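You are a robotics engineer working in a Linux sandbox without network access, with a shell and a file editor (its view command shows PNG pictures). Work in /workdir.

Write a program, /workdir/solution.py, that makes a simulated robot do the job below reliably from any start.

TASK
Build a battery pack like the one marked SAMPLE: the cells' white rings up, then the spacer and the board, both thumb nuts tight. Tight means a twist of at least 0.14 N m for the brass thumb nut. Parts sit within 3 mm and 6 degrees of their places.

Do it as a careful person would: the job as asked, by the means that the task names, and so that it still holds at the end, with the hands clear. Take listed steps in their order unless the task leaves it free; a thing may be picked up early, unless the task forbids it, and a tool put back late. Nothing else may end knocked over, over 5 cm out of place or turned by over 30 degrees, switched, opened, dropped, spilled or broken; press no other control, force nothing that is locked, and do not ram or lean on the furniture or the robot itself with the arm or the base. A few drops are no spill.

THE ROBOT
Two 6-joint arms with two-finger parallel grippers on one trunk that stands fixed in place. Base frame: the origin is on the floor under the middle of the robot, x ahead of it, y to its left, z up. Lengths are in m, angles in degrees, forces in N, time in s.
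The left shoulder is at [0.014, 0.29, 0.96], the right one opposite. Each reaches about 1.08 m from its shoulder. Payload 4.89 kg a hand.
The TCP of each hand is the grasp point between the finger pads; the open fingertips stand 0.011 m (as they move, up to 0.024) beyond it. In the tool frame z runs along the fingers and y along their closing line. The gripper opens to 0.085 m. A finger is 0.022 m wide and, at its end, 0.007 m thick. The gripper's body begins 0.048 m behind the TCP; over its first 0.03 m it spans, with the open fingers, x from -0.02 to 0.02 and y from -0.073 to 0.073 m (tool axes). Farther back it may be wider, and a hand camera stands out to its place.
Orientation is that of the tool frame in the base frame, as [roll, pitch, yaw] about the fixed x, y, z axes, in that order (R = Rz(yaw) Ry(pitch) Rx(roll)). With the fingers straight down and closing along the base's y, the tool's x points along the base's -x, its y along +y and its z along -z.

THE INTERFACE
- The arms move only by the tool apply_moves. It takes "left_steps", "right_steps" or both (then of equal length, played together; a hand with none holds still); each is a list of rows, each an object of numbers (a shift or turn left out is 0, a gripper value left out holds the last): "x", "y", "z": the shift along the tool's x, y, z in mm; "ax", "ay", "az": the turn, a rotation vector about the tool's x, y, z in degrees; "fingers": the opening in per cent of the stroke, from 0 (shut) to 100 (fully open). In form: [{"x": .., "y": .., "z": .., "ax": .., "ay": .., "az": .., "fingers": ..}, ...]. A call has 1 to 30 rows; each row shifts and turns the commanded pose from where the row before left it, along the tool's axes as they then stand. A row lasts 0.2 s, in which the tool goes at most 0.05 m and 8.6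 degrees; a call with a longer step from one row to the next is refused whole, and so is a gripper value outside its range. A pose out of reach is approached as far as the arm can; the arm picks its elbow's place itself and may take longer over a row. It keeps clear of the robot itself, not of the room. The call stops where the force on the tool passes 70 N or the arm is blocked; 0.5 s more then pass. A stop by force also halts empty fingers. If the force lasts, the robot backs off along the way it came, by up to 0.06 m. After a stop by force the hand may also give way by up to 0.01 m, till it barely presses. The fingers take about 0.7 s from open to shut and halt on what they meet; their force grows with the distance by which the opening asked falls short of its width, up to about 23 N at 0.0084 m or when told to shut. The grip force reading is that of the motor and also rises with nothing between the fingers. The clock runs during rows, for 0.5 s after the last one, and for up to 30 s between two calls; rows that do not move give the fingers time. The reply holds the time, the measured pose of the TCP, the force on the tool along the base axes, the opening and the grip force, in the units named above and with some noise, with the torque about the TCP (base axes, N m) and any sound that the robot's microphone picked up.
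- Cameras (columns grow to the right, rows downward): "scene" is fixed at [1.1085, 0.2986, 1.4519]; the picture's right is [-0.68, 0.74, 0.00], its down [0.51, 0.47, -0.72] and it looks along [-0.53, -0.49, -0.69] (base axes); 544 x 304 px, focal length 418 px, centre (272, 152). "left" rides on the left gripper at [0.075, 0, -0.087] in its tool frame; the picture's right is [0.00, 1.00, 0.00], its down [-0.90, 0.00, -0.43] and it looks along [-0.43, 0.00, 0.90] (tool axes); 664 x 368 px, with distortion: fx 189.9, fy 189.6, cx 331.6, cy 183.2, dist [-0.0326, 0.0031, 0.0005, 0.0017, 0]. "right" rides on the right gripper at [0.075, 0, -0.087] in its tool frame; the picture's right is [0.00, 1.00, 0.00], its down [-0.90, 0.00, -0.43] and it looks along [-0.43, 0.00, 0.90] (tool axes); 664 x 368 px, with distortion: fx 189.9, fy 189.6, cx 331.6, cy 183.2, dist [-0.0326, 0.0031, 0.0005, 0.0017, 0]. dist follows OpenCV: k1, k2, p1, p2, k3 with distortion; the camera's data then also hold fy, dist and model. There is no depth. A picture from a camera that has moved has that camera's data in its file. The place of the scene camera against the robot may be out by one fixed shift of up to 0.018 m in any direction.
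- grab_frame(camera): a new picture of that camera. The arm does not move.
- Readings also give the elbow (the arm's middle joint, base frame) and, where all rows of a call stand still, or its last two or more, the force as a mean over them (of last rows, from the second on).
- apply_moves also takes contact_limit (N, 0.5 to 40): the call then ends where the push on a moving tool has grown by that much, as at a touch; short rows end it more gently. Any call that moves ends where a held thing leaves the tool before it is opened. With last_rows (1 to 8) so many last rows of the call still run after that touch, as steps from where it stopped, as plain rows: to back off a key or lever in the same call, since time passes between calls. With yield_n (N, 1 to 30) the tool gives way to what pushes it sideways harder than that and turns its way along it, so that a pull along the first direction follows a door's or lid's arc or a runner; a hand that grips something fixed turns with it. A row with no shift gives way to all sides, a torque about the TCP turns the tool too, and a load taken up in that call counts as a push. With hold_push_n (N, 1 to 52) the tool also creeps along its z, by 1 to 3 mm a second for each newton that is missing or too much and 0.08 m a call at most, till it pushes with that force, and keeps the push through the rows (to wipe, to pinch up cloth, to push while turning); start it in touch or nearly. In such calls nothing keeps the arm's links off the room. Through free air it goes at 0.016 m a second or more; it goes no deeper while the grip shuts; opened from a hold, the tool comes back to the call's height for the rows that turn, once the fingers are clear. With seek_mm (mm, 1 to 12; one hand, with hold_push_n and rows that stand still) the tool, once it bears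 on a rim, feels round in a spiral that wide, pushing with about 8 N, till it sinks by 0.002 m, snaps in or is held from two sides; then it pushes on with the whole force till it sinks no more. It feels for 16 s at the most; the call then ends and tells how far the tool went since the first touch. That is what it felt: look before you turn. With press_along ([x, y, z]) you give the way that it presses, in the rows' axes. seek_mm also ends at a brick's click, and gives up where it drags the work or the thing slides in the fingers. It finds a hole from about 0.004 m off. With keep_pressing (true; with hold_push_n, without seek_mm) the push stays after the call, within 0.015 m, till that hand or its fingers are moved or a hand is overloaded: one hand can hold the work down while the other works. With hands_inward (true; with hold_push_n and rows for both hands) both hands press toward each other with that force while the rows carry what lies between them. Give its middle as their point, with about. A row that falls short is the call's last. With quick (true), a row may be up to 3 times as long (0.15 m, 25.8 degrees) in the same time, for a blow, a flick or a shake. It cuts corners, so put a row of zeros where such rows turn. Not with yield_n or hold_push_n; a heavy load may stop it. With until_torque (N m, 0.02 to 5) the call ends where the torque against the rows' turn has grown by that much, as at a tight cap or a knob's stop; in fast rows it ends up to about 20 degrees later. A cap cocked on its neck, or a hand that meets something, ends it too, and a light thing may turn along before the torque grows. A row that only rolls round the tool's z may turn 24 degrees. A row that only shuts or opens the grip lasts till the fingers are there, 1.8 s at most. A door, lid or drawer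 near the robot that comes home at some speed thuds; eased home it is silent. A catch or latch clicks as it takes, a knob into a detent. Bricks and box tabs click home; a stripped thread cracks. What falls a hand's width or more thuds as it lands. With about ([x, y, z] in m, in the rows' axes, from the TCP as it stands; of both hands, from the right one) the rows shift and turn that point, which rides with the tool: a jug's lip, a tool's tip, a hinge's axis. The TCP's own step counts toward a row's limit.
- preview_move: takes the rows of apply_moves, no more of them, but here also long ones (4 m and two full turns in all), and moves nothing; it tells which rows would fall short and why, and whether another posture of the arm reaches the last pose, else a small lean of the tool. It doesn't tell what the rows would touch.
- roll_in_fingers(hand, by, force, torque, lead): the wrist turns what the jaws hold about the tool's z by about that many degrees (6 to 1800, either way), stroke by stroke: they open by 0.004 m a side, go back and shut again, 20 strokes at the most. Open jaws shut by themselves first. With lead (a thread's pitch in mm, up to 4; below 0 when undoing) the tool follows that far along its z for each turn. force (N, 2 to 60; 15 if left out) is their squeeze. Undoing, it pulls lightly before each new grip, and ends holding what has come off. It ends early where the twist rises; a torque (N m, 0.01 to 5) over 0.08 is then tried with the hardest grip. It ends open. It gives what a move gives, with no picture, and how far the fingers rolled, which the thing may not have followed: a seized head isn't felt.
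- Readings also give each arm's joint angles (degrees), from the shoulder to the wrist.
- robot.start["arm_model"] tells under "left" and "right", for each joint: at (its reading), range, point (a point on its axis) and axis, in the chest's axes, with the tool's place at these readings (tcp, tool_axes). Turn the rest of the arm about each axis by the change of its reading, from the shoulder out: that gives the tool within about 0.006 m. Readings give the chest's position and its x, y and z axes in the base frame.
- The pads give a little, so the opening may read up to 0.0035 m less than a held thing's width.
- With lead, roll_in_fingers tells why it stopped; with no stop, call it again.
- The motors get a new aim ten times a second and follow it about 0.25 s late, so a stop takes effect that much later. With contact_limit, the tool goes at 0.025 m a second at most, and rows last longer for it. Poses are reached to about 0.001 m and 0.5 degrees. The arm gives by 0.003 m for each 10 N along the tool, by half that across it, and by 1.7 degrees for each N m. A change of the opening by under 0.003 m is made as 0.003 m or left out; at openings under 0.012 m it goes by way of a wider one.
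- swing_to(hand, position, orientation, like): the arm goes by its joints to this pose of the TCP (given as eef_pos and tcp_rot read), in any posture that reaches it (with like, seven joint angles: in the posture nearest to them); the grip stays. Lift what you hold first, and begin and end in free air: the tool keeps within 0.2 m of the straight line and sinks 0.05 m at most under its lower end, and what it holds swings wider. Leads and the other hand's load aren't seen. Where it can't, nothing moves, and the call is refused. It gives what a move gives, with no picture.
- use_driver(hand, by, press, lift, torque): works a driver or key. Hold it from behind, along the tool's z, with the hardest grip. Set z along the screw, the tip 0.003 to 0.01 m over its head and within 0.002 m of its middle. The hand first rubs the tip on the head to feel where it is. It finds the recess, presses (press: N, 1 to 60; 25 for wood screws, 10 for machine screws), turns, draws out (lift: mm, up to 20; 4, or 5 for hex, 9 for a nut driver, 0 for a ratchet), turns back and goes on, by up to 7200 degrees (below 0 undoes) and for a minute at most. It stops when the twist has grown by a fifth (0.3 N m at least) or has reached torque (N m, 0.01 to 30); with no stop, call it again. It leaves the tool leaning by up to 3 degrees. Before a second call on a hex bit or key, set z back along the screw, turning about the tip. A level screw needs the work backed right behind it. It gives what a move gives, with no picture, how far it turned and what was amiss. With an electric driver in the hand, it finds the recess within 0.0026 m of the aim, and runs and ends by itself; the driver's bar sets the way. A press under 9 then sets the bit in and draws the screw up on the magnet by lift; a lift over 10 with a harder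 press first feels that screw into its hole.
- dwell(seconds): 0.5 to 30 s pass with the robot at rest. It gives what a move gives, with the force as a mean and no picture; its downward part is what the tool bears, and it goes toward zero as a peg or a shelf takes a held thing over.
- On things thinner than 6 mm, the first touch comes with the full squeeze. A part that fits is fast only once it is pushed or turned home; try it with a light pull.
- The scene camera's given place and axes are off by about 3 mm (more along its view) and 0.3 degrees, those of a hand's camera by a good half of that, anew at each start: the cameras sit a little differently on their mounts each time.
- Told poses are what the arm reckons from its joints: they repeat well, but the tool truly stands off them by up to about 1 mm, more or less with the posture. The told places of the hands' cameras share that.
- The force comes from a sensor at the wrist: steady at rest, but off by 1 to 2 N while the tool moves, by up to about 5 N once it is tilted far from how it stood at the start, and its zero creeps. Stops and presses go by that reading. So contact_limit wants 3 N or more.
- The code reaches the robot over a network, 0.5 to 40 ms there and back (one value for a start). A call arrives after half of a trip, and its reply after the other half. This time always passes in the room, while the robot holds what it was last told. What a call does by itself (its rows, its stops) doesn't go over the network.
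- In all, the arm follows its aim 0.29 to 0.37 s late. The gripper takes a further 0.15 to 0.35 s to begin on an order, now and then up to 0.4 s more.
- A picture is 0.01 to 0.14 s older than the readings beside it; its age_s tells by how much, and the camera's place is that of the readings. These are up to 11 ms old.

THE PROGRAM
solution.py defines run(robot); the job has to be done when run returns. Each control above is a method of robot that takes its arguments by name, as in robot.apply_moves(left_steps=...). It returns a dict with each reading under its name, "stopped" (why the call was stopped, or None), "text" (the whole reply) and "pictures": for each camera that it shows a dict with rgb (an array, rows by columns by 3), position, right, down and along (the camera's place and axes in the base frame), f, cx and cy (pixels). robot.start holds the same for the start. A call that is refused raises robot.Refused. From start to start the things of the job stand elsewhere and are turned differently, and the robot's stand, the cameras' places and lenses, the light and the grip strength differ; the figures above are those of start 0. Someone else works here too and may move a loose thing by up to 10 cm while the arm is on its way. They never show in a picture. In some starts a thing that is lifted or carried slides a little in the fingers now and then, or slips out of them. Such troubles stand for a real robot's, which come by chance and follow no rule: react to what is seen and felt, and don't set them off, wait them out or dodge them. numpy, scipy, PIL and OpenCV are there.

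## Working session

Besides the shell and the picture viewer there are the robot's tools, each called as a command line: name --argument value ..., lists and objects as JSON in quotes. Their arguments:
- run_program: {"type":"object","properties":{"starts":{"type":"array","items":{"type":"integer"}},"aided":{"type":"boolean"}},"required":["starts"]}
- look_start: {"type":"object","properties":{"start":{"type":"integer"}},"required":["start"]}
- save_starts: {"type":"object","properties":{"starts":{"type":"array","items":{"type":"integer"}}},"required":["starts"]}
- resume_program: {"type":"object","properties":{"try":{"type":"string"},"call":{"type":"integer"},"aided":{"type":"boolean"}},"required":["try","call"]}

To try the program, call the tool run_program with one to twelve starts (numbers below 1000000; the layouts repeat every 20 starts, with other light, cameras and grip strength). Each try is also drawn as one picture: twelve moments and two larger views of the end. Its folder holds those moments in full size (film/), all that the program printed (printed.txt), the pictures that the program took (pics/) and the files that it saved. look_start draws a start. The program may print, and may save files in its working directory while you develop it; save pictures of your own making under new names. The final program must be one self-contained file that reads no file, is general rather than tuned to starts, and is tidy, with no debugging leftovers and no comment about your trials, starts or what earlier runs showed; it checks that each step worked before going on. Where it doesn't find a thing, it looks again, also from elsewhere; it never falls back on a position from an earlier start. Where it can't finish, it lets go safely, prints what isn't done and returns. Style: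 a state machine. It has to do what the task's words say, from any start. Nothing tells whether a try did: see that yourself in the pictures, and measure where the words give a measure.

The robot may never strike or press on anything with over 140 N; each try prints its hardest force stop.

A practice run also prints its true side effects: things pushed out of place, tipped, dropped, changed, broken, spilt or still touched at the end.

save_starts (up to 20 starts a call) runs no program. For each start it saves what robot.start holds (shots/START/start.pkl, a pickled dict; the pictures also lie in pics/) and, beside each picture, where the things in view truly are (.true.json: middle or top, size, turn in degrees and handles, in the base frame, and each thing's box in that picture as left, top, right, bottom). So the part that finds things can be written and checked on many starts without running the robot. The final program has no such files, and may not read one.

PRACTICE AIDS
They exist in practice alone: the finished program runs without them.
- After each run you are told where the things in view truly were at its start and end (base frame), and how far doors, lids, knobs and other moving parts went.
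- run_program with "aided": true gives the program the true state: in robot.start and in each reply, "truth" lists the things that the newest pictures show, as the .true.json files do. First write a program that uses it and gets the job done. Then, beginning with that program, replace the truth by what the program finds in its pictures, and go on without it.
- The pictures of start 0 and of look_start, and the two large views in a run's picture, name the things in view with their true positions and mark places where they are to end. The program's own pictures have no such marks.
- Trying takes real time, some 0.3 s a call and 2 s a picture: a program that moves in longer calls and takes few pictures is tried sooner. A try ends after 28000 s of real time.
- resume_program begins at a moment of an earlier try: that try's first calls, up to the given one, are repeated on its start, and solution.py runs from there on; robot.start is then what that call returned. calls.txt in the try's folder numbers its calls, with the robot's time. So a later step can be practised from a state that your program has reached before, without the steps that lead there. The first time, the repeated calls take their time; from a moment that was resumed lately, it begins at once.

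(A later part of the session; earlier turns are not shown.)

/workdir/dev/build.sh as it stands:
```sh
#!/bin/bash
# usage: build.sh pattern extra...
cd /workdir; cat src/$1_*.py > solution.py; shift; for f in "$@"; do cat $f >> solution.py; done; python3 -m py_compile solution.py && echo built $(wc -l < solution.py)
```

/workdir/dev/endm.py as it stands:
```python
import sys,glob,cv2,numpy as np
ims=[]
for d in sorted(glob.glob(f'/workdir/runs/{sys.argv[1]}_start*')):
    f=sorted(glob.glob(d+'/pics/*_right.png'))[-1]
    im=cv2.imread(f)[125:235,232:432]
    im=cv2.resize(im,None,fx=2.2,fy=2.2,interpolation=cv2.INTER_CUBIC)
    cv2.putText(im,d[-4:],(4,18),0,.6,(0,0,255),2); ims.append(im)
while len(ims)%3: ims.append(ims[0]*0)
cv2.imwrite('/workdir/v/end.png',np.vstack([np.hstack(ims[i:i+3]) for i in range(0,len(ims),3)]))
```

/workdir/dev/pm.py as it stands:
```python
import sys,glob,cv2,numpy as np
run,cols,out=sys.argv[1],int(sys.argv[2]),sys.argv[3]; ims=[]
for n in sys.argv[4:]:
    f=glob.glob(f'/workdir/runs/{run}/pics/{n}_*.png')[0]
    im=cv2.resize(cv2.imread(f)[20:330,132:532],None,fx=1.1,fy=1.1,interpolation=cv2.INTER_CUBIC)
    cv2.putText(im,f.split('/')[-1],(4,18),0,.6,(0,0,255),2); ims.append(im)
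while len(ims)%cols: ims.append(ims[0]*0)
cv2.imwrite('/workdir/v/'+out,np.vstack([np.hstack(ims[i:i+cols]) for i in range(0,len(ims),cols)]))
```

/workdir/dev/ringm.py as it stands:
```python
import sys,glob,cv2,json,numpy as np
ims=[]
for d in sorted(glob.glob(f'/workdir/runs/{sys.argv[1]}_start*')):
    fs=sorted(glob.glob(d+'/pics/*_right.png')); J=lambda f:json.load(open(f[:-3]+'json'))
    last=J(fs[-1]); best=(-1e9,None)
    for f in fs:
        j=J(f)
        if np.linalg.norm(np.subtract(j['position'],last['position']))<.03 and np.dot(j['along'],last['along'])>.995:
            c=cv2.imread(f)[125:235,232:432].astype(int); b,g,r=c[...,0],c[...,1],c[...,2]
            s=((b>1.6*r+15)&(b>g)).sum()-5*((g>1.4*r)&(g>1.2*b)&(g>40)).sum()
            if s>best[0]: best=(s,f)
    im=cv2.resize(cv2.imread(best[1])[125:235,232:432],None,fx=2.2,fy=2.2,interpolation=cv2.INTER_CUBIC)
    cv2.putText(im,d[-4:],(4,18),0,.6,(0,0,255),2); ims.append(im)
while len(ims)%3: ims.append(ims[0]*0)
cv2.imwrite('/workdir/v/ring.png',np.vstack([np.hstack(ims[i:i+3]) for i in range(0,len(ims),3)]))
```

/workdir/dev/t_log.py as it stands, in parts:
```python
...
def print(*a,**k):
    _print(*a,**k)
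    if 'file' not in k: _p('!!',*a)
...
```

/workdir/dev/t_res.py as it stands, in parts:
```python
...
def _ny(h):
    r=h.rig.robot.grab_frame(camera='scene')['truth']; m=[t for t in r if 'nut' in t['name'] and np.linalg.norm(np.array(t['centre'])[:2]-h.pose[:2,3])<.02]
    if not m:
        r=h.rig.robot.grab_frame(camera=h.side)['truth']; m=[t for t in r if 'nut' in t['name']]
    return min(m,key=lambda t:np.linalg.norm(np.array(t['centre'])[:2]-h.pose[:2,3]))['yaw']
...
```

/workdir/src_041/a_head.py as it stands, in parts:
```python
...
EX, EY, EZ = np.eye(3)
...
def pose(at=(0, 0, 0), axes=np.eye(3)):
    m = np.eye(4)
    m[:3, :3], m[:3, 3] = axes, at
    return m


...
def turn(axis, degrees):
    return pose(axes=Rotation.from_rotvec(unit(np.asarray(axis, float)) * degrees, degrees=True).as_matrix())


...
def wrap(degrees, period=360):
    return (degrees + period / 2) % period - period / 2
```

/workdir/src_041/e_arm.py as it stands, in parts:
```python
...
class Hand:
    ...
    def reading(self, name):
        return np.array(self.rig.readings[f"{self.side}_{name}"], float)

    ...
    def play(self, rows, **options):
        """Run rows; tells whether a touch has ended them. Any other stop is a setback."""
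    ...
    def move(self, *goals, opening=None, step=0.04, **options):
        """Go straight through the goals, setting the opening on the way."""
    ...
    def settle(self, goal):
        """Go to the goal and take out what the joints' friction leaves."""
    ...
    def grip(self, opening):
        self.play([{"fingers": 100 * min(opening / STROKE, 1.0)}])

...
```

run_program --starts '[4001,4003,4005,4007,4008,4010,4011,4013,4015,4016,4018,4019]' --aided false

```text
start 4001: the program ran to its end; ended at 1673 s after 818 calls; force stops 0; side effects: none; picture: runs/041_start4001/film.png
truly, at the start (base frame, m): pack base middle [0.802, -0.023, 0.787], turned -126.0 degrees; pack cell middle [0.619, 0.249, 0.761], turned 91.0 degrees; pack cell middle [0.62, 0.199, 0.761], turned 91.0 degrees; pack cell middle [0.621, 0.149, 0.761], turned 91.0 degrees; pack cell middle [0.622, 0.099, 0.761], turned 91.0 degrees; cell spacer middle [0.721, -0.254, 0.759], turned -95.0 degrees; protection board middle [0.664, -0.201, 0.762], turned -89.0 degrees; brass thumb nut middle [0.623, 0.032, 0.754], turned 138.0 degrees; brass thumb nut middle [0.512, 0.178, 0.746], turned 116.0 degrees; pack work board middle [0.66, -0.011, 0.749], turned -89.0 degrees; sample battery pack middle [0.73, 0.19, 0.79], turned -89.0 degrees
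truly, at the end (base frame, m): pack base middle [0.687, -0.022, 0.79], turned -92.0 degrees; pack cell middle [0.685, -0.058, 0.786], turned -84.0 degrees; pack cell middle [0.686, -0.034, 0.786], turned -103.0 degrees; pack cell middle [0.687, -0.01, 0.786], turned -101.0 degrees; pack cell middle [0.688, 0.014, 0.786], turned -83.0 degrees; cell spacer middle [0.687, -0.022, 0.807], turned -92.0 degrees; protection board middle [0.687, -0.022, 0.823], turned -92.0 degrees; brass thumb nut middle [0.684, -0.084, 0.826], turned -40.0 degrees; brass thumb nut middle [0.689, 0.04, 0.826], turned 32.0 degrees; sample battery pack middle [0.731, 0.19, 0.79], turned -89.0 degrees; blue work t-shirt middle [0.901, -0.527, 0.784], its own corners (two of the hem, then the upper outer ends) [[0.892, -0.433, 0.743], [0.92, -0.538, 0.742], [0.771, -0.446, 0.752], [0.96, -0.458, 0.741]], the middle of its top edge [0.868, -0.637, 0.745], 12% lying open
Setback in inspect: the board and the nuts are not down and tight
The pack is built; its nuts bear 0.25 and 0.20 N m.

start 4003: the program ran to its end; ended at 1280 s after 621 calls; force stops 0; side effects: none; picture: runs/041_start4003/film.png
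truly, at the start (base frame, m): pack base middle [0.879, -0.016, 0.788], turned 123.0 degrees; pack cell middle [0.718, 0.243, 0.761], turned 90.0 degrees; pack cell middle [0.718, 0.193, 0.761], turned 90.0 degrees; pack cell middle [0.718, 0.143, 0.761], turned 90.0 degrees; pack cell middle [0.718, 0.093, 0.761], turned 90.0 degrees; cell spacer middle [0.681, -0.238, 0.768], turned 75.0 degrees; protection board middle [0.753, -0.208, 0.762], turned -90.0 degrees; brass thumb nut middle [0.68, 0.317, 0.746], turned 34.0 degrees; brass thumb nut middle [0.617, 0.118, 0.746], turned 109.0 degrees; sample battery pack middle [0.828, 0.182, 0.79], turned -90.0 degrees; pack work board middle [0.753, -0.018, 0.749], turned -90.0 degrees
truly, at the end (base frame, m): pack base middle [0.807, -0.016, 0.79], turned 114.0 degrees; pack cell middle [0.822, -0.049, 0.786], turned -59.0 degrees; pack cell middle [0.812, -0.027, 0.786], turned -76.0 degrees; pack cell middle [0.802, -0.005, 0.786], turned -74.0 degrees; pack cell middle [0.793, 0.017, 0.786], turned -57.0 degrees; cell spacer middle [0.807, -0.016, 0.807], turned 114.0 degrees; protection board middle [0.808, -0.016, 0.823], turned -66.0 degrees; brass thumb nut middle [0.782, 0.041, 0.826], turned -48.0 degrees; brass thumb nut middle [0.832, -0.073, 0.826], turned -35.0 degrees; sample battery pack middle [0.828, 0.182, 0.79], turned -90.0 degrees; blue work t-shirt middle [1.001, -0.527, 0.784], its own corners (two of the hem, then the upper outer ends) [[0.992, -0.433, 0.743], [1.02, -0.538, 0.742], [0.871, -0.446, 0.752], [1.06, -0.458, 0.741]], the middle of its top edge [0.968, -0.637, 0.745], 12% lying open; pack work board middle [0.753, -0.018, 0.749], turned -90.0 degrees
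Setback in seat_part: the base is not where it was
The pack is built; its nuts bear 0.28 and 0.30 N m.

start 4005: the program ran to its end; ended at 1231 s after 586 calls; force stops 0; side effects: none; picture: runs/041_start4005/film.png
truly, at the start (base frame, m): pack base middle [0.592, -0.009, 0.79], turned 12.0 degrees; pack cell middle [0.568, 0.243, 0.761], turned 90.0 degrees; pack cell middle [0.568, 0.193, 0.761], turned 90.0 degrees; pack cell middle [0.568, 0.143, 0.761], turned 90.0 degrees; pack cell middle [0.568, 0.093, 0.761], turned 90.0 degrees; cell spacer middle [0.689, -0.237, 0.759], turned 128.0 degrees; protection board middle [0.603, -0.208, 0.762], turned -90.0 degrees; brass thumb nut middle [0.567, 0.325, 0.746], turned 113.0 degrees; brass thumb nut middle [0.458, -0.094, 0.746], turned -46.0 degrees; sample battery pack middle [0.678, 0.182, 0.79], turned -90.0 degrees; pack work board middle [0.603, -0.018, 0.749], turned -90.0 degrees; blue work t-shirt middle [0.851, -0.527, 0.784], its own corners (two of the hem, then the upper outer ends) [[0.842, -0.433, 0.743], [0.87, -0.538, 0.742], [0.721, -0.446, 0.752], [0.91, -0.458, 0.741]], the middle of its top edge [0.818, -0.637, 0.745], 12% lying open
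truly, at the end (base frame, m): pack base middle [0.63, -0.029, 0.79], turned 90.0 degrees; pack cell middle [0.63, -0.065, 0.786], turned -82.0 degrees; pack cell middle [0.63, -0.041, 0.786], turned -99.0 degrees; pack cell middle [0.63, -0.017, 0.786], turned -97.0 degrees; pack cell middle [0.63, 0.007, 0.786], turned -83.0 degrees; cell spacer middle [0.63, -0.029, 0.807], turned 90.0 degrees; protection board middle [0.63, -0.03, 0.823], turned -90.0 degrees; brass thumb nut middle [0.63, 0.033, 0.827], turned 106.0 degrees; brass thumb nut middle [0.631, -0.091, 0.826], turned 166.0 degrees; sample battery pack middle [0.678, 0.182, 0.79], turned -90.0 degrees; blue work t-shirt middle [0.851, -0.527, 0.784], its own corners (two of the hem, then the upper outer ends) [[0.842, -0.433, 0.743], [0.87, -0.538, 0.742], [0.721, -0.446, 0.752], [0.91, -0.458, 0.741]], the middle of its top edge [0.818, -0.637, 0.745], 12% lying open
The pack is built; its nuts bear 0.30 and 0.33 N m.

start 4007: the program ran to its end; ended at 1385 s after 603 calls; force stops 0; side effects: none; picture: runs/041_start4007/film.png
truly, at the start (base frame, m): pack base middle [0.765, -0.137, 0.788], turned 1.0 degrees; pack cell middle [0.618, 0.143, 0.761], turned 90.0 degrees; pack cell middle [0.618, 0.093, 0.761], turned 90.0 degrees; pack cell middle [0.618, 0.043, 0.761], turned 90.0 degrees; pack cell middle [0.618, -0.007, 0.761], turned 90.0 degrees; cell spacer middle [0.724, -0.294, 0.759], turned -77.0 degrees; protection board middle [0.653, -0.308, 0.762], turned -90.0 degrees; brass thumb nut middle [0.691, 0.223, 0.746], turned -160.0 degrees; brass thumb nut middle [0.504, 0.011, 0.746], turned -17.0 degrees; sample battery pack middle [0.728, 0.082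, 0.79], turned -90.0 degrees; pack work board middle [0.653, -0.118, 0.749], turned -90.0 degrees
truly, at the end (base frame, m): pack base middle [0.683, -0.128, 0.79], turned -92.0 degrees; pack cell middle [0.682, -0.164, 0.786], turned -83.0 degrees; pack cell middle [0.682, -0.14, 0.786], turned -101.0 degrees; pack cell middle [0.684, -0.116, 0.786], turned -100.0 degrees; pack cell middle [0.685, -0.092, 0.786], turned -85.0 degrees; cell spacer middle [0.683, -0.129, 0.807], turned -92.0 degrees; protection board middle [0.683, -0.129, 0.823], turned -92.0 degrees; brass thumb nut middle [0.685, -0.066, 0.827], turned -163.0 degrees; brass thumb nut middle [0.68, -0.19, 0.826], turned -121.0 degrees; sample battery pack middle [0.728, 0.082, 0.79], turned -90.0 degrees; blue work t-shirt middle [0.901, -0.627, 0.784], its own corners (two of the hem, then the upper outer ends) [[0.892, -0.533, 0.743], [0.92, -0.638, 0.742], [0.771, -0.546, 0.752], [0.96, -0.558, 0.741]], the middle of its top edge [0.868, -0.737, 0.745], 12% lying open
The pack is built; its nuts bear 0.14 and 0.21 N m.

start 4008: the program ran to its end; ended at 1216 s after 567 calls; force stops 0; side effects: none; picture: runs/041_start4008/film.png
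truly, at the start (base frame, m): pack base middle [0.617, 0.022, 0.79], turned -70.0 degrees; pack cell middle [0.561, 0.289, 0.761], turned 95.0 degrees; pack cell middle [0.566, 0.239, 0.761], turned 96.0 degrees; pack cell middle [0.571, 0.189, 0.761], turned 96.0 degrees; pack cell middle [0.575, 0.139, 0.761], turned 95.0 degrees; cell spacer middle [0.708, -0.216, 0.759], turned 97.0 degrees; protection board middle [0.639, -0.157, 0.762], turned -85.0 degrees; brass thumb nut middle [0.521, 0.07, 0.754], turned -111.0 degrees; brass thumb nut middle [0.522, 0.016, 0.754], turned -95.0 degrees; sample battery pack middle [0.676, 0.238, 0.79], turned -85.0 degrees; blue work t-shirt middle [0.851, -0.477, 0.784], its own corners (two of the hem, then the upper outer ends) [[0.842, -0.383, 0.743], [0.87, -0.488, 0.742], [0.721, -0.396, 0.752], [0.91, -0.408, 0.741]], the middle of its top edge [0.818, -0.587, 0.745], 12% lying open; pack work board middle [0.621, 0.032, 0.749], turned -85.0 degrees
truly, at the end (base frame, m): pack base middle [0.615, 0.026, 0.79], turned -71.0 degrees; pack cell middle [0.627, -0.009, 0.786], turned -62.0 degrees; pack cell middle [0.619, 0.015, 0.786], turned -80.0 degrees; pack cell middle [0.611, 0.037, 0.786], turned -86.0 degrees; pack cell middle [0.604, 0.06, 0.786], turned -62.0 degrees; cell spacer middle [0.616, 0.025, 0.807], turned 109.0 degrees; protection board middle [0.615, 0.025, 0.823], turned -71.0 degrees; brass thumb nut middle [0.596, 0.085, 0.826], turned -179.0 degrees; brass thumb nut middle [0.635, -0.033, 0.827], turned -102.0 degrees; sample battery pack middle [0.676, 0.238, 0.79], turned -85.0 degrees; blue work t-shirt middle [0.851, -0.477, 0.784], its own corners (two of the hem, then the upper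 outer ends) [[0.842, -0.383, 0.743], [0.87, -0.488, 0.742], [0.721, -0.396, 0.752], [0.91, -0.408, 0.741]], the middle of its top edge [0.818, -0.587, 0.745], 12% lying open
The pack is built; its nuts bear 0.25 and 0.22 N m.

start 4010: the program ran to its end; ended at 1352 s after 670 calls; force stops 0; side effects: none; picture: runs/041_start4010/film.png
truly, at the start (base frame, m): pack base middle [0.732, 0.068, 0.789], turned -5.0 degrees; pack cell middle [0.618, 0.343, 0.761], turned 90.0 degrees; pack cell middle [0.618, 0.293, 0.761], turned 90.0 degrees; pack cell middle [0.618, 0.243, 0.761], turned 90.0 degrees; pack cell middle [0.618, 0.193, 0.761], turned 90.0 degrees; cell spacer middle [0.756, -0.109, 0.759], turned -23.0 degrees; protection board middle [0.653, -0.108, 0.762], turned -90.0 degrees; brass thumb nut middle [0.567, 0.149, 0.754], turned -72.0 degrees; brass thumb nut middle [0.524, -0.058, 0.748], turned 92.0 degrees; sample battery pack middle [0.728, 0.282, 0.79], turned -90.0 degrees; pack work board middle [0.653, 0.082, 0.749], turned -90.0 degrees
truly, at the end (base frame, m): pack base middle [0.68, 0.072, 0.79], turned -92.0 degrees; pack cell middle [0.679, 0.036, 0.786], turned -84.0 degrees; pack cell middle [0.68, 0.06, 0.786], turned -100.0 degrees; pack cell middle [0.681, 0.084, 0.786], turned -102.0 degrees; pack cell middle [0.681, 0.108, 0.786], turned -85.0 degrees; cell spacer middle [0.68, 0.072, 0.807], turned -91.0 degrees; protection board middle [0.68, 0.072, 0.823], turned -91.0 degrees; brass thumb nut middle [0.682, 0.134, 0.826], turned -158.0 degrees; brass thumb nut middle [0.678, 0.01, 0.826], turned -40.0 degrees; sample battery pack middle [0.728, 0.282, 0.79], turned -90.0 degrees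; blue work t-shirt middle [0.901, -0.427, 0.784], its own corners (two of the hem, then the upper outer ends) [[0.892, -0.333, 0.743], [0.92, -0.438, 0.742], [0.771, -0.346, 0.752], [0.96, -0.358, 0.741]], the middle of its top edge [0.868, -0.537, 0.745], 12% lying open
The pack is built; its nuts bear 0.25 and 0.27 N m.

start 4011: the program ran to its end; ended at 1304 s after 625 calls; force stops 0; side effects: none; picture: runs/041_start4011/film.png
truly, at the start (base frame, m): pack base middle [0.557, 0.013, 0.79], turned -69.0 degrees; pack cell middle [0.602, 0.287, 0.761], turned 98.0 degrees; pack cell middle [0.61, 0.238, 0.761], turned 98.0 degrees; pack cell middle [0.616, 0.188, 0.761], turned 98.0 degrees; pack cell middle [0.623, 0.139, 0.761], turned 98.0 degrees; cell spacer middle [0.789, -0.053, 0.759], turned -164.0 degrees; protection board middle [0.699, -0.155, 0.762], turned -82.0 degrees; brass thumb nut middle [0.622, 0.096, 0.754], turned 159.0 degrees; brass thumb nut middle [0.649, 0.031, 0.754], turned 118.0 degrees; sample battery pack middle [0.72, 0.241, 0.79], turned -82.0 degrees; pack work board middle [0.673, 0.033, 0.749], turned -82.0 degrees
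truly, at the end (base frame, m): pack base middle [0.7, 0.027, 0.79], turned -82.0 degrees; pack cell middle [0.705, -0.009, 0.786], turned -74.0 degrees; pack cell middle [0.701, 0.015, 0.786], turned -91.0 degrees; pack cell middle [0.698, 0.039, 0.786], turned -95.0 degrees; pack cell middle [0.695, 0.063, 0.786], turned -76.0 degrees; cell spacer middle [0.7, 0.027, 0.807], turned -83.0 degrees; protection board middle [0.7, 0.026, 0.823], turned -83.0 degrees; brass thumb nut middle [0.692, 0.088, 0.826], turned 24.0 degrees; brass thumb nut middle [0.708, -0.035, 0.826], turned 10.0 degrees; sample battery pack middle [0.72, 0.241, 0.79], turned -82.0 degrees; blue work t-shirt middle [0.901, -0.476, 0.784], its own corners (two of the hem, then the upper outer ends) [[0.893, -0.383, 0.743], [0.92, -0.487, 0.742], [0.772, -0.396, 0.752], [0.96, -0.407, 0.741]], the middle of its top edge [0.869, -0.586, 0.745], 12% lying open
Setback in fetch_part: the nut has left the right hand
Setback in fetch_part: the right hand has missed the nut
The pack is built; its nuts bear 0.27 and 0.29 N m.

start 4013: the program ran to its end; ended at 1214 s after 577 calls; force stops 0; side effects: none; picture: runs/041_start4013/film.png
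truly, at the start (base frame, m): pack base middle [0.706, 0.059, 0.788], turned 137.0 degrees; pack cell middle [0.54, 0.328, 0.761], turned 92.0 degrees; pack cell middle [0.542, 0.278, 0.761], turned 92.0 degrees; pack cell middle [0.544, 0.228, 0.761], turned 92.0 degrees; pack cell middle [0.545, 0.178, 0.761], turned 92.0 degrees; cell spacer middle [0.53, -0.069, 0.764], turned 106.0 degrees; protection board middle [0.588, -0.122, 0.762], turned -88.0 degrees; brass thumb nut middle [0.564, 0.141, 0.754], turned -110.0 degrees; brass thumb nut middle [0.593, 0.075, 0.754], turned -11.0 degrees; pack work board middle [0.583, 0.068, 0.749], turned -88.0 degrees; sample battery pack middle [0.652, 0.27, 0.79], turned -88.0 degrees
truly, at the end (base frame, m): pack base middle [0.654, 0.059, 0.79], turned 90.0 degrees; pack cell middle [0.653, 0.023, 0.786], turned -79.0 degrees; pack cell middle [0.654, 0.047, 0.786], turned -98.0 degrees; pack cell middle [0.654, 0.071, 0.786], turned -98.0 degrees; pack cell middle [0.654, 0.095, 0.786], turned -82.0 degrees; cell spacer middle [0.654, 0.059, 0.807], turned 90.0 degrees; protection board middle [0.654, 0.059, 0.823], turned -90.0 degrees; brass thumb nut middle [0.654, 0.121, 0.826], turned 167.0 degrees; brass thumb nut middle [0.653, -0.003, 0.826], turned 176.0 degrees; sample battery pack middle [0.652, 0.27, 0.79], turned -88.0 degrees; blue work t-shirt middle [0.851, -0.427, 0.784], its own corners (two of the hem, then the upper outer ends) [[0.842, -0.333, 0.743], [0.87, -0.438, 0.742], [0.721, -0.346, 0.752], [0.91, -0.358, 0.741]], the middle of its top edge [0.818, -0.537, 0.745], 12% lying open
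The pack is built; its nuts bear 0.26 and 0.27 N m.

start 4015: the program ran to its end; ended at 1209 s after 605 calls; force stops 0; side effects: none; picture: runs/041_start4015/film.png
truly, at the start (base frame, m): pack base middle [0.671, -0.084, 0.79], turned 73.0 degrees; pack cell middle [0.678, 0.173, 0.761], turned 89.0 degrees; pack cell middle [0.678, 0.123, 0.761], turned 89.0 degrees; pack cell middle [0.677, 0.073, 0.761], turned 89.0 degrees; pack cell middle [0.677, 0.023, 0.761], turned 89.0 degrees; cell spacer middle [0.644, -0.278, 0.769], turned -91.0 degrees; protection board middle [0.709, -0.279, 0.762], turned -91.0 degrees; brass thumb nut middle [0.656, 0.25, 0.746], turned 40.0 degrees; brass thumb nut middle [0.558, -0.303, 0.746], turned 31.0 degrees; sample battery pack middle [0.788, 0.111, 0.79], turned -91.0 degrees; pack work board middle [0.711, -0.089, 0.749], turned -91.0 degrees
truly, at the end (base frame, m): pack base middle [0.738, -0.099, 0.79], turned 88.0 degrees; pack cell middle [0.737, -0.135, 0.786], turned -83.0 degrees; pack cell middle [0.738, -0.111, 0.786], turned -98.0 degrees; pack cell middle [0.738, -0.087, 0.786], turned -102.0 degrees; pack cell middle [0.739, -0.063, 0.786], turned -82.0 degrees; cell spacer middle [0.738, -0.099, 0.807], turned -91.0 degrees; protection board middle [0.738, -0.099, 0.823], turned -92.0 degrees; brass thumb nut middle [0.74, -0.037, 0.826], turned -92.0 degrees; brass thumb nut middle [0.736, -0.161, 0.826], turned -140.0 degrees; sample battery pack middle [0.788, 0.111, 0.79], turned -91.0 degrees; blue work t-shirt middle [0.951, -0.576, 0.784], its own corners (two of the hem, then the upper outer ends) [[0.943, -0.483, 0.743], [0.97, -0.587, 0.742], [0.822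, -0.496, 0.752], [1.01, -0.507, 0.741]], the middle of its top edge [0.919, -0.686, 0.745], 12% lying open
The pack is built; its nuts bear 0.28 and 0.29 N m.

start 4016: the program ran to its end; ended at 1231 s after 585 calls; force stops 0; side effects: none; picture: runs/041_start4016/film.png
truly, at the start (base frame, m): pack base middle [0.682, -0.033, 0.789], turned -12.0 degrees; pack cell middle [0.568, 0.243, 0.761], turned 90.0 degrees; pack cell middle [0.568, 0.193, 0.761], turned 90.0 degrees; pack cell middle [0.568, 0.143, 0.761], turned 90.0 degrees; pack cell middle [0.568, 0.093, 0.761], turned 90.0 degrees; cell spacer middle [0.712, -0.172, 0.759], turned 159.0 degrees; protection board middle [0.603, -0.208, 0.762], turned -90.0 degrees; brass thumb nut middle [0.498, -0.006, 0.754], turned 178.0 degrees; brass thumb nut middle [0.466, -0.165, 0.746], turned 8.0 degrees; sample battery pack middle [0.678, 0.182, 0.79], turned -90.0 degrees; blue work t-shirt middle [0.851, -0.527, 0.784], its own corners (two of the hem, then the upper outer ends) [[0.842, -0.433, 0.743], [0.87, -0.538, 0.742], [0.721, -0.446, 0.752], [0.91, -0.458, 0.741]], the middle of its top edge [0.818, -0.637, 0.745], 12% lying open; pack work board middle [0.603, -0.018, 0.749], turned -90.0 degrees
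truly, at the end (base frame, m): pack base middle [0.63, -0.028, 0.79], turned -91.0 degrees; pack cell middle [0.629, -0.063, 0.786], turned -83.0 degrees; pack cell middle [0.63, -0.039, 0.786], turned -100.0 degrees; pack cell middle [0.63, -0.015, 0.786], turned -99.0 degrees; pack cell middle [0.631, 0.008, 0.786], turned -84.0 degrees; cell spacer middle [0.631, -0.027, 0.807], turned 89.0 degrees; protection board middle [0.631, -0.028, 0.823], turned -91.0 degrees; brass thumb nut middle [0.631, 0.034, 0.826], turned 92.0 degrees; brass thumb nut middle [0.629, -0.09, 0.826], turned -74.0 degrees; sample battery pack middle [0.678, 0.182, 0.79], turned -90.0 degrees; blue work t-shirt middle [0.851, -0.527, 0.784], its own corners (two of the hem, then the upper outer ends) [[0.842, -0.433, 0.743], [0.87, -0.538, 0.742], [0.721, -0.446, 0.752], [0.91, -0.458, 0.741]], the middle of its top edge [0.818, -0.637, 0.745], 12% lying open
The pack is built; its nuts bear 0.16 and 0.27 N m.

start 4018: the program ran to its end; ended at 1877 s after 901 calls; force stops 0; side effects: none; picture: runs/041_start4018/film.png
truly, at the start (base frame, m): pack base middle [0.426, -0.033, 0.787], turned -94.0 degrees; pack cell middle [0.518, 0.243, 0.761], turned 90.0 degrees; pack cell middle [0.518, 0.193, 0.761], turned 90.0 degrees; pack cell middle [0.518, 0.143, 0.761], turned 90.0 degrees; pack cell middle [0.518, 0.093, 0.761], turned 90.0 degrees; cell spacer middle [0.488, -0.208, 0.769], turned -90.0 degrees; protection board middle [0.553, -0.208, 0.762], turned -90.0 degrees; brass thumb nut middle [0.435, 0.161, 0.754], turned -89.0 degrees; brass thumb nut middle [0.417, -0.211, 0.746], turned 6.0 degrees; sample battery pack middle [0.628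, 0.182, 0.79], turned -90.0 degrees; pack work board middle [0.553, -0.018, 0.749], turned -90.0 degrees; blue work t-shirt middle [0.801, -0.527, 0.784], its own corners (two of the hem, then the upper outer ends) [[0.792, -0.433, 0.743], [0.82, -0.538, 0.742], [0.671, -0.446, 0.752], [0.86, -0.458, 0.741]], the middle of its top edge [0.768, -0.637, 0.745], 12% lying open
truly, at the end (base frame, m): pack base middle [0.581, -0.026, 0.79], turned -92.0 degrees; pack cell middle [0.579, -0.062, 0.786], turned -85.0 degrees; pack cell middle [0.58, -0.038, 0.786], turned -104.0 degrees; pack cell middle [0.582, -0.015, 0.786], turned -101.0 degrees; pack cell middle [0.582, 0.01, 0.786], turned -81.0 degrees; cell spacer middle [0.581, -0.026, 0.807], turned -92.0 degrees; protection board middle [0.581, -0.026, 0.823], turned -92.0 degrees; brass thumb nut middle [0.584, 0.036, 0.826], turned 179.0 degrees; brass thumb nut middle [0.578, -0.088, 0.826], turned -39.0 degrees; sample battery pack middle [0.628, 0.182, 0.79], turned -90.0 degrees; blue work t-shirt middle [0.801, -0.527, 0.784], its own corners (two of the hem, then the upper outer ends) [[0.792, -0.433, 0.743], [0.82, -0.538, 0.742], [0.671, -0.446, 0.752], [0.86, -0.458, 0.741]], the middle of its top edge [0.768, -0.637, 0.745], 12% lying open
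Setback in seat_part: the spacer has left the right hand
Setback in seat_part: the nut has left the right hand
Setback in inspect: the board and the nuts are not down and tight
The pack is built; its nuts bear 0.26 and 0.19 N m.

start 4019: the program ran to its end; ended at 1350 s after 643 calls; force stops 0; side effects: none; picture: runs/041_start4019/film.png
truly, at the start (base frame, m): pack base middle [0.788, 0.055, 0.788], turned 9.0 degrees; pack cell middle [0.606, 0.324, 0.761], turned 95.0 degrees; pack cell middle [0.61, 0.274, 0.761], turned 95.0 degrees; pack cell middle [0.614, 0.225, 0.761], turned 95.0 degrees; pack cell middle [0.618, 0.175, 0.761], turned 95.0 degrees; cell spacer middle [0.748, -0.125, 0.759], turned -81.0 degrees; protection board middle [0.677, -0.123, 0.762], turned -85.0 degrees; brass thumb nut middle [0.547, 0.332, 0.754], turned -5.0 degrees; brass thumb nut middle [0.543, 0.054, 0.754], turned 108.0 degrees; sample battery pack middle [0.72, 0.272, 0.79], turned -85.0 degrees; pack work board middle [0.662, 0.067, 0.749], turned -85.0 degrees
truly, at the end (base frame, m): pack base middle [0.691, 0.058, 0.79], turned 94.0 degrees; pack cell middle [0.693, 0.023, 0.786], turned -79.0 degrees; pack cell middle [0.692, 0.047, 0.786], turned -95.0 degrees; pack cell middle [0.69, 0.071, 0.786], turned -95.0 degrees; pack cell middle [0.689, 0.094, 0.786], turned -78.0 degrees; cell spacer middle [0.691, 0.058, 0.807], turned -86.0 degrees; protection board middle [0.691, 0.058, 0.823], turned -87.0 degrees; brass thumb nut middle [0.687, 0.12, 0.826], turned -37.0 degrees; brass thumb nut middle [0.695, -0.003, 0.826], turned -2.0 degrees; sample battery pack middle [0.721, 0.272, 0.79], turned -85.0 degrees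; blue work t-shirt middle [0.901, -0.427, 0.784], its own corners (two of the hem, then the upper outer ends) [[0.892, -0.333, 0.743], [0.92, -0.438, 0.742], [0.771, -0.346, 0.752], [0.96, -0.358, 0.741]], the middle of its top edge [0.868, -0.537, 0.745], 12% lying open
Setback in seat_part: the nut has left the left hand
The pack is built; its nuts bear 0.23 and 0.33 N m.
```

```bash
cd /workdir && cmp solution.py final_041.py && python3 dev/ringm.py 041 && python3 dev/endm.py 041 && python3 - <<'E'
import itertools
for s in (4007,4016,4001,4018):
    L=[l.split() for l in open(f'runs/041_start{s}/calls.txt')]
    L=[l for l in L if l and l[0].isdigit()]
    i0=next(i for i,l in enumerate(L) if 'roll' in l[3])
    out=[];p=float(L[i0-1][1])
    for l in L[i0:]:
        d=float(l[1])-p;p=float(l[1])
        out.append((l[0],'R%.0f'%d if 'roll' in l[3] else 'G' if 'grab' in l[3] else 'w' if .93<d<1.1 else 'm'))
    print(s,' '.join(f"{g[0][0]}:{k}x{len(g)}" if k!='m' else '.'*len(g) for k,g in ((k,list(g)) for k,g in itertools.groupby(out,key=lambda x:x[1]))));print()
E
```

```text
4007 444:R64x1 .... 449:R63x1 ...... 456:R77x1 ...... 463:R72x1 .... 468:wx1 .. 471:wx1 .. 474:wx2 . 477:wx2 . 480:wx2 .......... 492:Gx1 .. 495:wx1 496:Gx1 .... 501:wx1 502:Gx1 503:wx1 ... 507:R66x1 .. 510:R64x1 ...... 517:R65x1 .. 520:wx1 . 522:wx4 . 527:wx5 . 533:wx2 ..... 540:wx1 .... 545:wx1 546:Gx1 ... 550:Gx1 .... 555:wx1 556:Gx1 ..... 562:wx1 . 564:wx3 . 568:wx5 . 574:wx6 . 581:wx4 ....... 592:wx1 .... 597:wx1 598:Gx1 .. 601:wx1 602:Gx1 .

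4016 456:R64x1 ... 460:R65x1 ... 464:R15x1 .... 469:wx1 .............. 484:wx1 485:Gx1 .. 488:wx1 489:Gx1 ..... 495:Gx1 ...... 502:R64x1 .... 507:R66x1 ...... 514:R17x1 .......... 525:wx1 ...... 532:wx1 .... 537:wx1 538:Gx1 ... 542:Gx1 ..... 548:Gx1 .... 553:wx1 . 555:wx2 . 558:wx1 . 560:wx2 . 563:wx2 . 566:wx2 . 569:wx1 ......... 579:wx1 580:Gx1 .. 583:wx1 584:Gx1 .

4001 439:R65x1 ... 443:R64x1 ..... 449:R70x1 . 451:R66x1 ....... 459:wx1 . 461:wx1 ... 465:wx1 . 467:wx1 ............... 483:Gx1 ... 487:Gx1 .... 492:wx1 493:Gx1 ... 497:R66x1 ...... 504:R65x1 ..... 510:R29x1 ....... 518:wx1 . 520:wx2 . 523:wx2 . 526:wx2 . 529:wx1 . 531:wx1 .......... 542:wx1 543:Gx1 .. 546:wx1 547:Gx1 .... 552:wx1 553:Gx1 554:wx1 ........ 563:wx1 . 565:wx3 . 569:wx1 . 571:wx3 . 575:wx1 . 577:wx3 . 581:wx1 . 583:wx3 . 587:wx1 . 589:wx2 .......... 601:wx2 . 604:wx1 . 606:wx2 . 609:wx1 . 611:wx3 . 615:wx1 . 617:wx1 .. 620:wx1 ..... 626:Gx1 ... 630:Gx1 .... 635:wx1 636:Gx1 ........ 645:wx2 . 648:wx2 . 651:wx2 ... 656:wx1 .... 661:wx1 662:Gx1 .... 667:wx1 668:Gx1 ... 672:Gx1 .. 675:wx1 676:Gx1 .... 681:wx1 682:Gx1 ........... 694:wx2 . 697:wx2 . 700:wx2 . 703:wx2 . 706:wx1 ..... 712:wx1 ..... 718:Gx1 ... 722:Gx1 .... 727:wx1 728:Gx1 ......... 738:wx1 . 740:wx2 . 743:wx2 . 746:wx2 . 749:wx1 . 751:wx2 . 754:wx1 . 756:wx2 .... 762:wx1 ....... 770:wx1 771:Gx1 .. 774:wx1 775:Gx1 .... 780:wx1 781:Gx1 ........ 790:wx1 . 792:wx2 . 795:wx2 . 798:wx2 ............ 812:wx1 813:Gx1 ... 817:Gx1 .

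4018 611:R62x1 .... 616:R63x1 ... 620:R68x1 . 622:R70x1 .... 627:wx11 .. 640:wx1 .. 643:wx1 .... 648:wx1 649:Gx1 .. 652:wx1 653:Gx1 .... 658:wx1 659:Gx1 .... 664:R63x1 ...... 671:R63x1 ...... 678:R60x1 ...... 685:R80x1 .... 690:wx1 . 692:wx1 . 694:wx6 ... 703:wx1 .... 708:wx1 709:Gx1 .. 712:wx1 713:Gx1 .... 718:wx1 719:Gx1 720:wx1 ........ 729:wx1 . 731:wx2 . 734:wx9 . 744:wx8 . 753:wx1 ........ 762:wx1 763:Gx1 ... 767:Gx1 .... 772:wx1 773:Gx1 774:wx1 ........ 783:wx1 . 785:wx6 . 792:wx3 . 796:wx2 .... 802:wx1 803:Gx1 804:wx1 ... 808:wx1 809:Gx1 .. 812:wx1 813:Gx1 .. 816:wx1 817:Gx1 .... 822:wx1 823:Gx1 824:wx1 .......... 835:wx6 ....... 848:wx1 .... 853:wx1 854:Gx1 .. 857:wx1 858:Gx1 .... 863:wx1 864:Gx1 865:wx1 ........ 874:wx10 . 885:wx1 . 887:wx1 ... 891:wx1 .... 896:wx1 897:Gx1 .. 900:Gx1 .
```

View /workdir/v/ring.png

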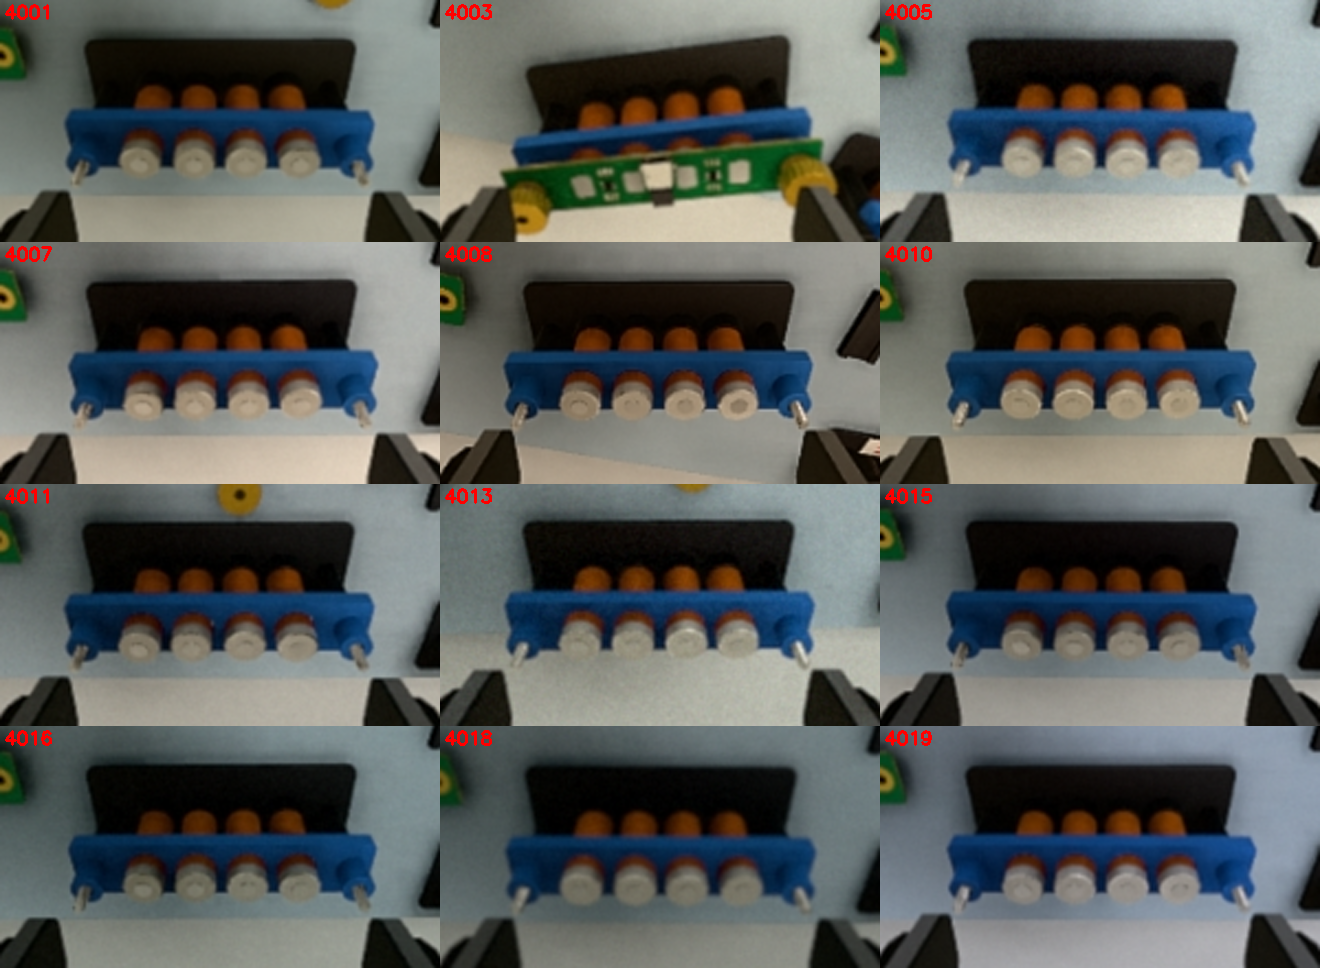

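View /workdir/v/end.png

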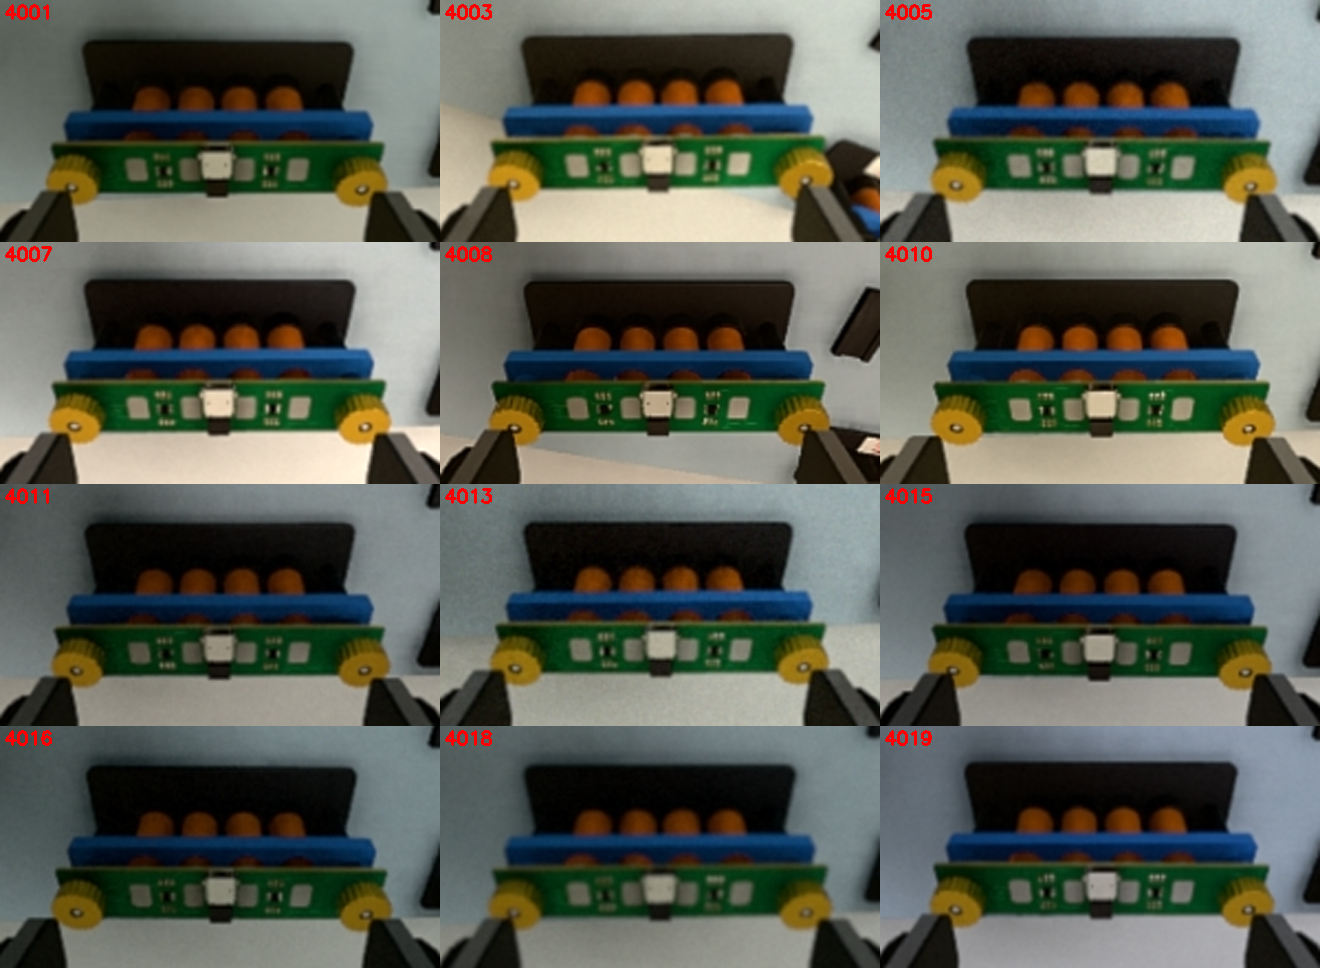

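save_starts --starts '[4007,4016,4001,4018]'

```text
shots/4007: start.pkl, pics/000_scene.true.json, pics/000_right.true.json, pics/000_left.true.json
shots/4016: start.pkl, pics/000_scene.true.json, pics/000_right.true.json, pics/000_left.true.json
shots/4001: start.pkl, pics/000_scene.true.json, pics/000_right.true.json, pics/000_left.true.json
shots/4018: start.pkl, pics/000_scene.true.json, pics/000_right.true.json, pics/000_left.true.json
```

```bash
cd /workdir && python3 - <<'E'
for s,a in ((4007,546),(4016,538)):
    L=[l.split() for l in open(f'runs/041_start{s}/calls.txt')]
    L=[l for l in L if l and l[0].isdigit()]
    print(s,' '.join(f"{b[0]}:{float(b[1])-float(x[1]):.1f}{'G' if 'grab' in b[3] else ''}" for x,b in zip(L,L[1:]) if int(b[0])>a))
E
ls runs/041_start4003/pics | grep png | sed -n 52,100p | tr '\n' ' '
```

```text
4007 547:3.3 548:3.1 549:1.1 550:0.0G 551:4.8 552:3.6 553:1.3 554:2.7 555:1.0 556:0.0G 557:1.2 558:0.8 559:1.9 560:2.8 561:2.4 562:1.1 563:1.2 564:1.0 565:1.1 566:1.0 567:1.1 568:1.0 569:1.0 570:1.1 571:1.0 572:1.0 573:1.1 574:1.0 575:1.1 576:1.0 577:1.0 578:1.1 579:1.0 580:1.1 581:1.0 582:1.0 583:1.1 584:1.0 585:1.2 586:1.9 587:0.8 588:0.9 589:0.8 590:0.9 591:0.8 592:1.0 593:2.7 594:1.5 595:1.2 596:4.3 597:1.0 598:0.1G 599:3.4 600:2.9 601:1.1 602:0.0G 603:3.4
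4016 539:3.2 540:3.2 541:1.1 542:0.0G 543:4.6 544:3.9 545:1.5 546:2.7 547:1.1 548:0.0G 549:1.2 550:1.5 551:2.6 552:2.5 553:1.1 554:1.3 555:1.1 556:1.1 557:1.1 558:1.1 559:1.1 560:1.1 561:1.1 562:1.1 563:1.0 564:1.1 565:1.1 566:1.1 567:1.1 568:1.1 569:1.1 570:2.0 571:1.4 572:2.0 573:0.9 574:1.1 575:2.7 576:1.5 577:1.3 578:4.2 579:1.1 580:0.0G 581:3.5 582:2.9 583:1.1 584:0.0G 585:3.4
274_left.png 288_left.png 291_left.png 294_right.png 304_right.png 308_right.png 320_right.png 323_right.png 326_right.png 339_right.png 342_right.png 348_right.png 352_right.png 365_right.png 368_right.png 372_right.png 381_right.png 384_right.png 387_right.png 401_right.png 404_right.png 407_right.png 421_right.png 424_right.png 427_right.png 430_right.png 444_right.png 447_right.png 450_right.png 459_right.png 464_left.png 467_left.png 470_left.png 481_left.png 485_left.png 488_left.png 503_left.png 508_left.png 512_right.png 515_right.png 520_left.png 526_right.png 574_left.png 578_right.png 584_left.png 632_right.png 636_left.png 643_right.png 671_left.png 
```

```bash
cd /workdir && sed -i 's/^_STARTS=.*/_STARTS=[4007,4016]/' dev/t_res.py && cat > dev/x_d.py <<'E'
def _experiment(j):
    h=j.right; y0=_ny(h); print('holder',j.left.opening,j.left.reading('ft_force'),'nut yaw',y0,'tool',np.round(h.pose[:3,3],4))
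    print([ (t['name'],t['centre']) for t in j.rig.robot.grab_frame(camera='right')['truth'] if 'nut' in t['name']])
    def stroke(n,step=5,back=65,label=''):
        start,op=h.pose,h.opening; h.move(start@turn(EZ,-back)); h.play([{},{}]); z=h.reading('wrist_torque'); f=h.reading('ft_force'); y=_ny(h); h.grip(0); out=[];ex=[]
        for i in range(n):
            h.play([{'az':step/2}]*2); T=z-h.reading('wrist_torque')
            out.append(f"{T@h.pose[:3,2]*100:.0f}"+(f"[{wrap(y-_ny(h)):.0f}]" if i%4==3 else ''))
            ex.append((h.opening*1e3,float(h.reading('grip_force')),*(h.reading('ft_force')-f)))
        ex=np.array(ex); h.grip(op); h.settle(start)
        print(label,*out,'| w',ex[:,0].min().round(1),ex[:,0].max().round(1),'gf',ex[:,1].mean().round(1),'F',ex[:,2:].mean(0).round(1),ex[:,2:].std(0).round(1))
    stroke(12,label='probe')
    stroke(24,label='again')
    stroke(24,label='again')
    stroke(24,step=2.5,back=30,label='fine')
E
dev/build.sh '[a-g]' dev/t_res.py dev/x_d.py
```

```text
built 1909
```

resume_program --try "041_start4007" --call 592 --aided true

```text
start 4007: the program ran to its end; ended at 1490 s after 144 calls; force stops 0; side effects: pack board is still touched; picture: runs/043_start4007/film.png
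truly, at the start (base frame, m): pack base middle [0.765, -0.137, 0.788], turned 1.0 degrees; pack cell middle [0.618, 0.143, 0.761], turned 90.0 degrees; pack cell middle [0.618, 0.093, 0.761], turned 90.0 degrees; pack cell middle [0.618, 0.043, 0.761], turned 90.0 degrees; pack cell middle [0.618, -0.007, 0.761], turned 90.0 degrees; cell spacer middle [0.724, -0.294, 0.759], turned -77.0 degrees; protection board middle [0.653, -0.308, 0.762], turned -90.0 degrees; brass thumb nut middle [0.691, 0.223, 0.746], turned -160.0 degrees; brass thumb nut middle [0.504, 0.011, 0.746], turned -17.0 degrees; sample battery pack middle [0.728, 0.082, 0.79], turned -90.0 degrees; pack work board middle [0.653, -0.118, 0.749], turned -90.0 degrees
truly, at the end (base frame, m): pack base middle [0.683, -0.128, 0.79], turned -92.0 degrees; pack cell middle [0.682, -0.164, 0.786], turned -83.0 degrees; pack cell middle [0.682, -0.14, 0.786], turned -101.0 degrees; pack cell middle [0.684, -0.116, 0.786], turned -100.0 degrees; pack cell middle [0.685, -0.092, 0.786], turned -85.0 degrees; cell spacer middle [0.683, -0.129, 0.807], turned -92.0 degrees; protection board middle [0.683, -0.129, 0.823], turned -92.0 degrees; brass thumb nut middle [0.685, -0.066, 0.826], turned -163.0 degrees; brass thumb nut middle [0.68, -0.19, 0.826], turned -121.0 degrees; pack work board middle [0.653, -0.118, 0.749], turned -90.0 degrees; sample battery pack middle [0.728, 0.082, 0.79], turned -90.0 degrees
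holder 0.0299 [ 0.  -0.1  0. ] nut yaw -121.0 tool [ 0.6805 -0.1894  0.8722]
[('brass thumb nut', [0.685, -0.066, 0.826]), ('brass thumb nut', [0.68, -0.19, 0.826])]
probe 2 -0 1 -1[0] -0 2 1 -1[0] 1 -0 -1 -1[0] | w 0.0 0.0 gf 19.6 F [-0.4  0.4 -1. ] [0.3 0.3 0.3]
again 0 -0 -0 -1[0] -0 1 1 1[0] -0 1 1 -1[0] 1 -0 -1 1[0] 1 -0 1 0[0] -1 -0 3 1[0] | w 0.0 0.0 gf 19.3 F [ 0.5  0.2 -0.1] [0.4 0.4 0.4]
again 0 1 -2 1[0] -0 1 -0 1[0] 1 1 -2 -1[0] 2 1 0 2[0] 2 0 1 2[0] 1 0 -1 -0[0] | w 0.0 0.0 gf 19.3 F [-0.2  0.4  0.3] [0.3 0.4 0.4]
fine 2 1 -0 1[0] 2 1 -1 2[0] -0 0 2 -1[0] -1 1 1 -0[0] -0 -0 1 1[0] 0 -0 1 1[0] | w 0.0 0.0 gf 19.3 F [0.2 0.2 0.2] [0.4 0.3 0.3]
```

```bash
cd /workdir && cp final_041.py solution.py && python3 dev/pm.py 041_start4003 4 a.png 304 339 352 365 368 372 381 384 387 401 404 407 421 424 427 430
```

```text
(no output)
```

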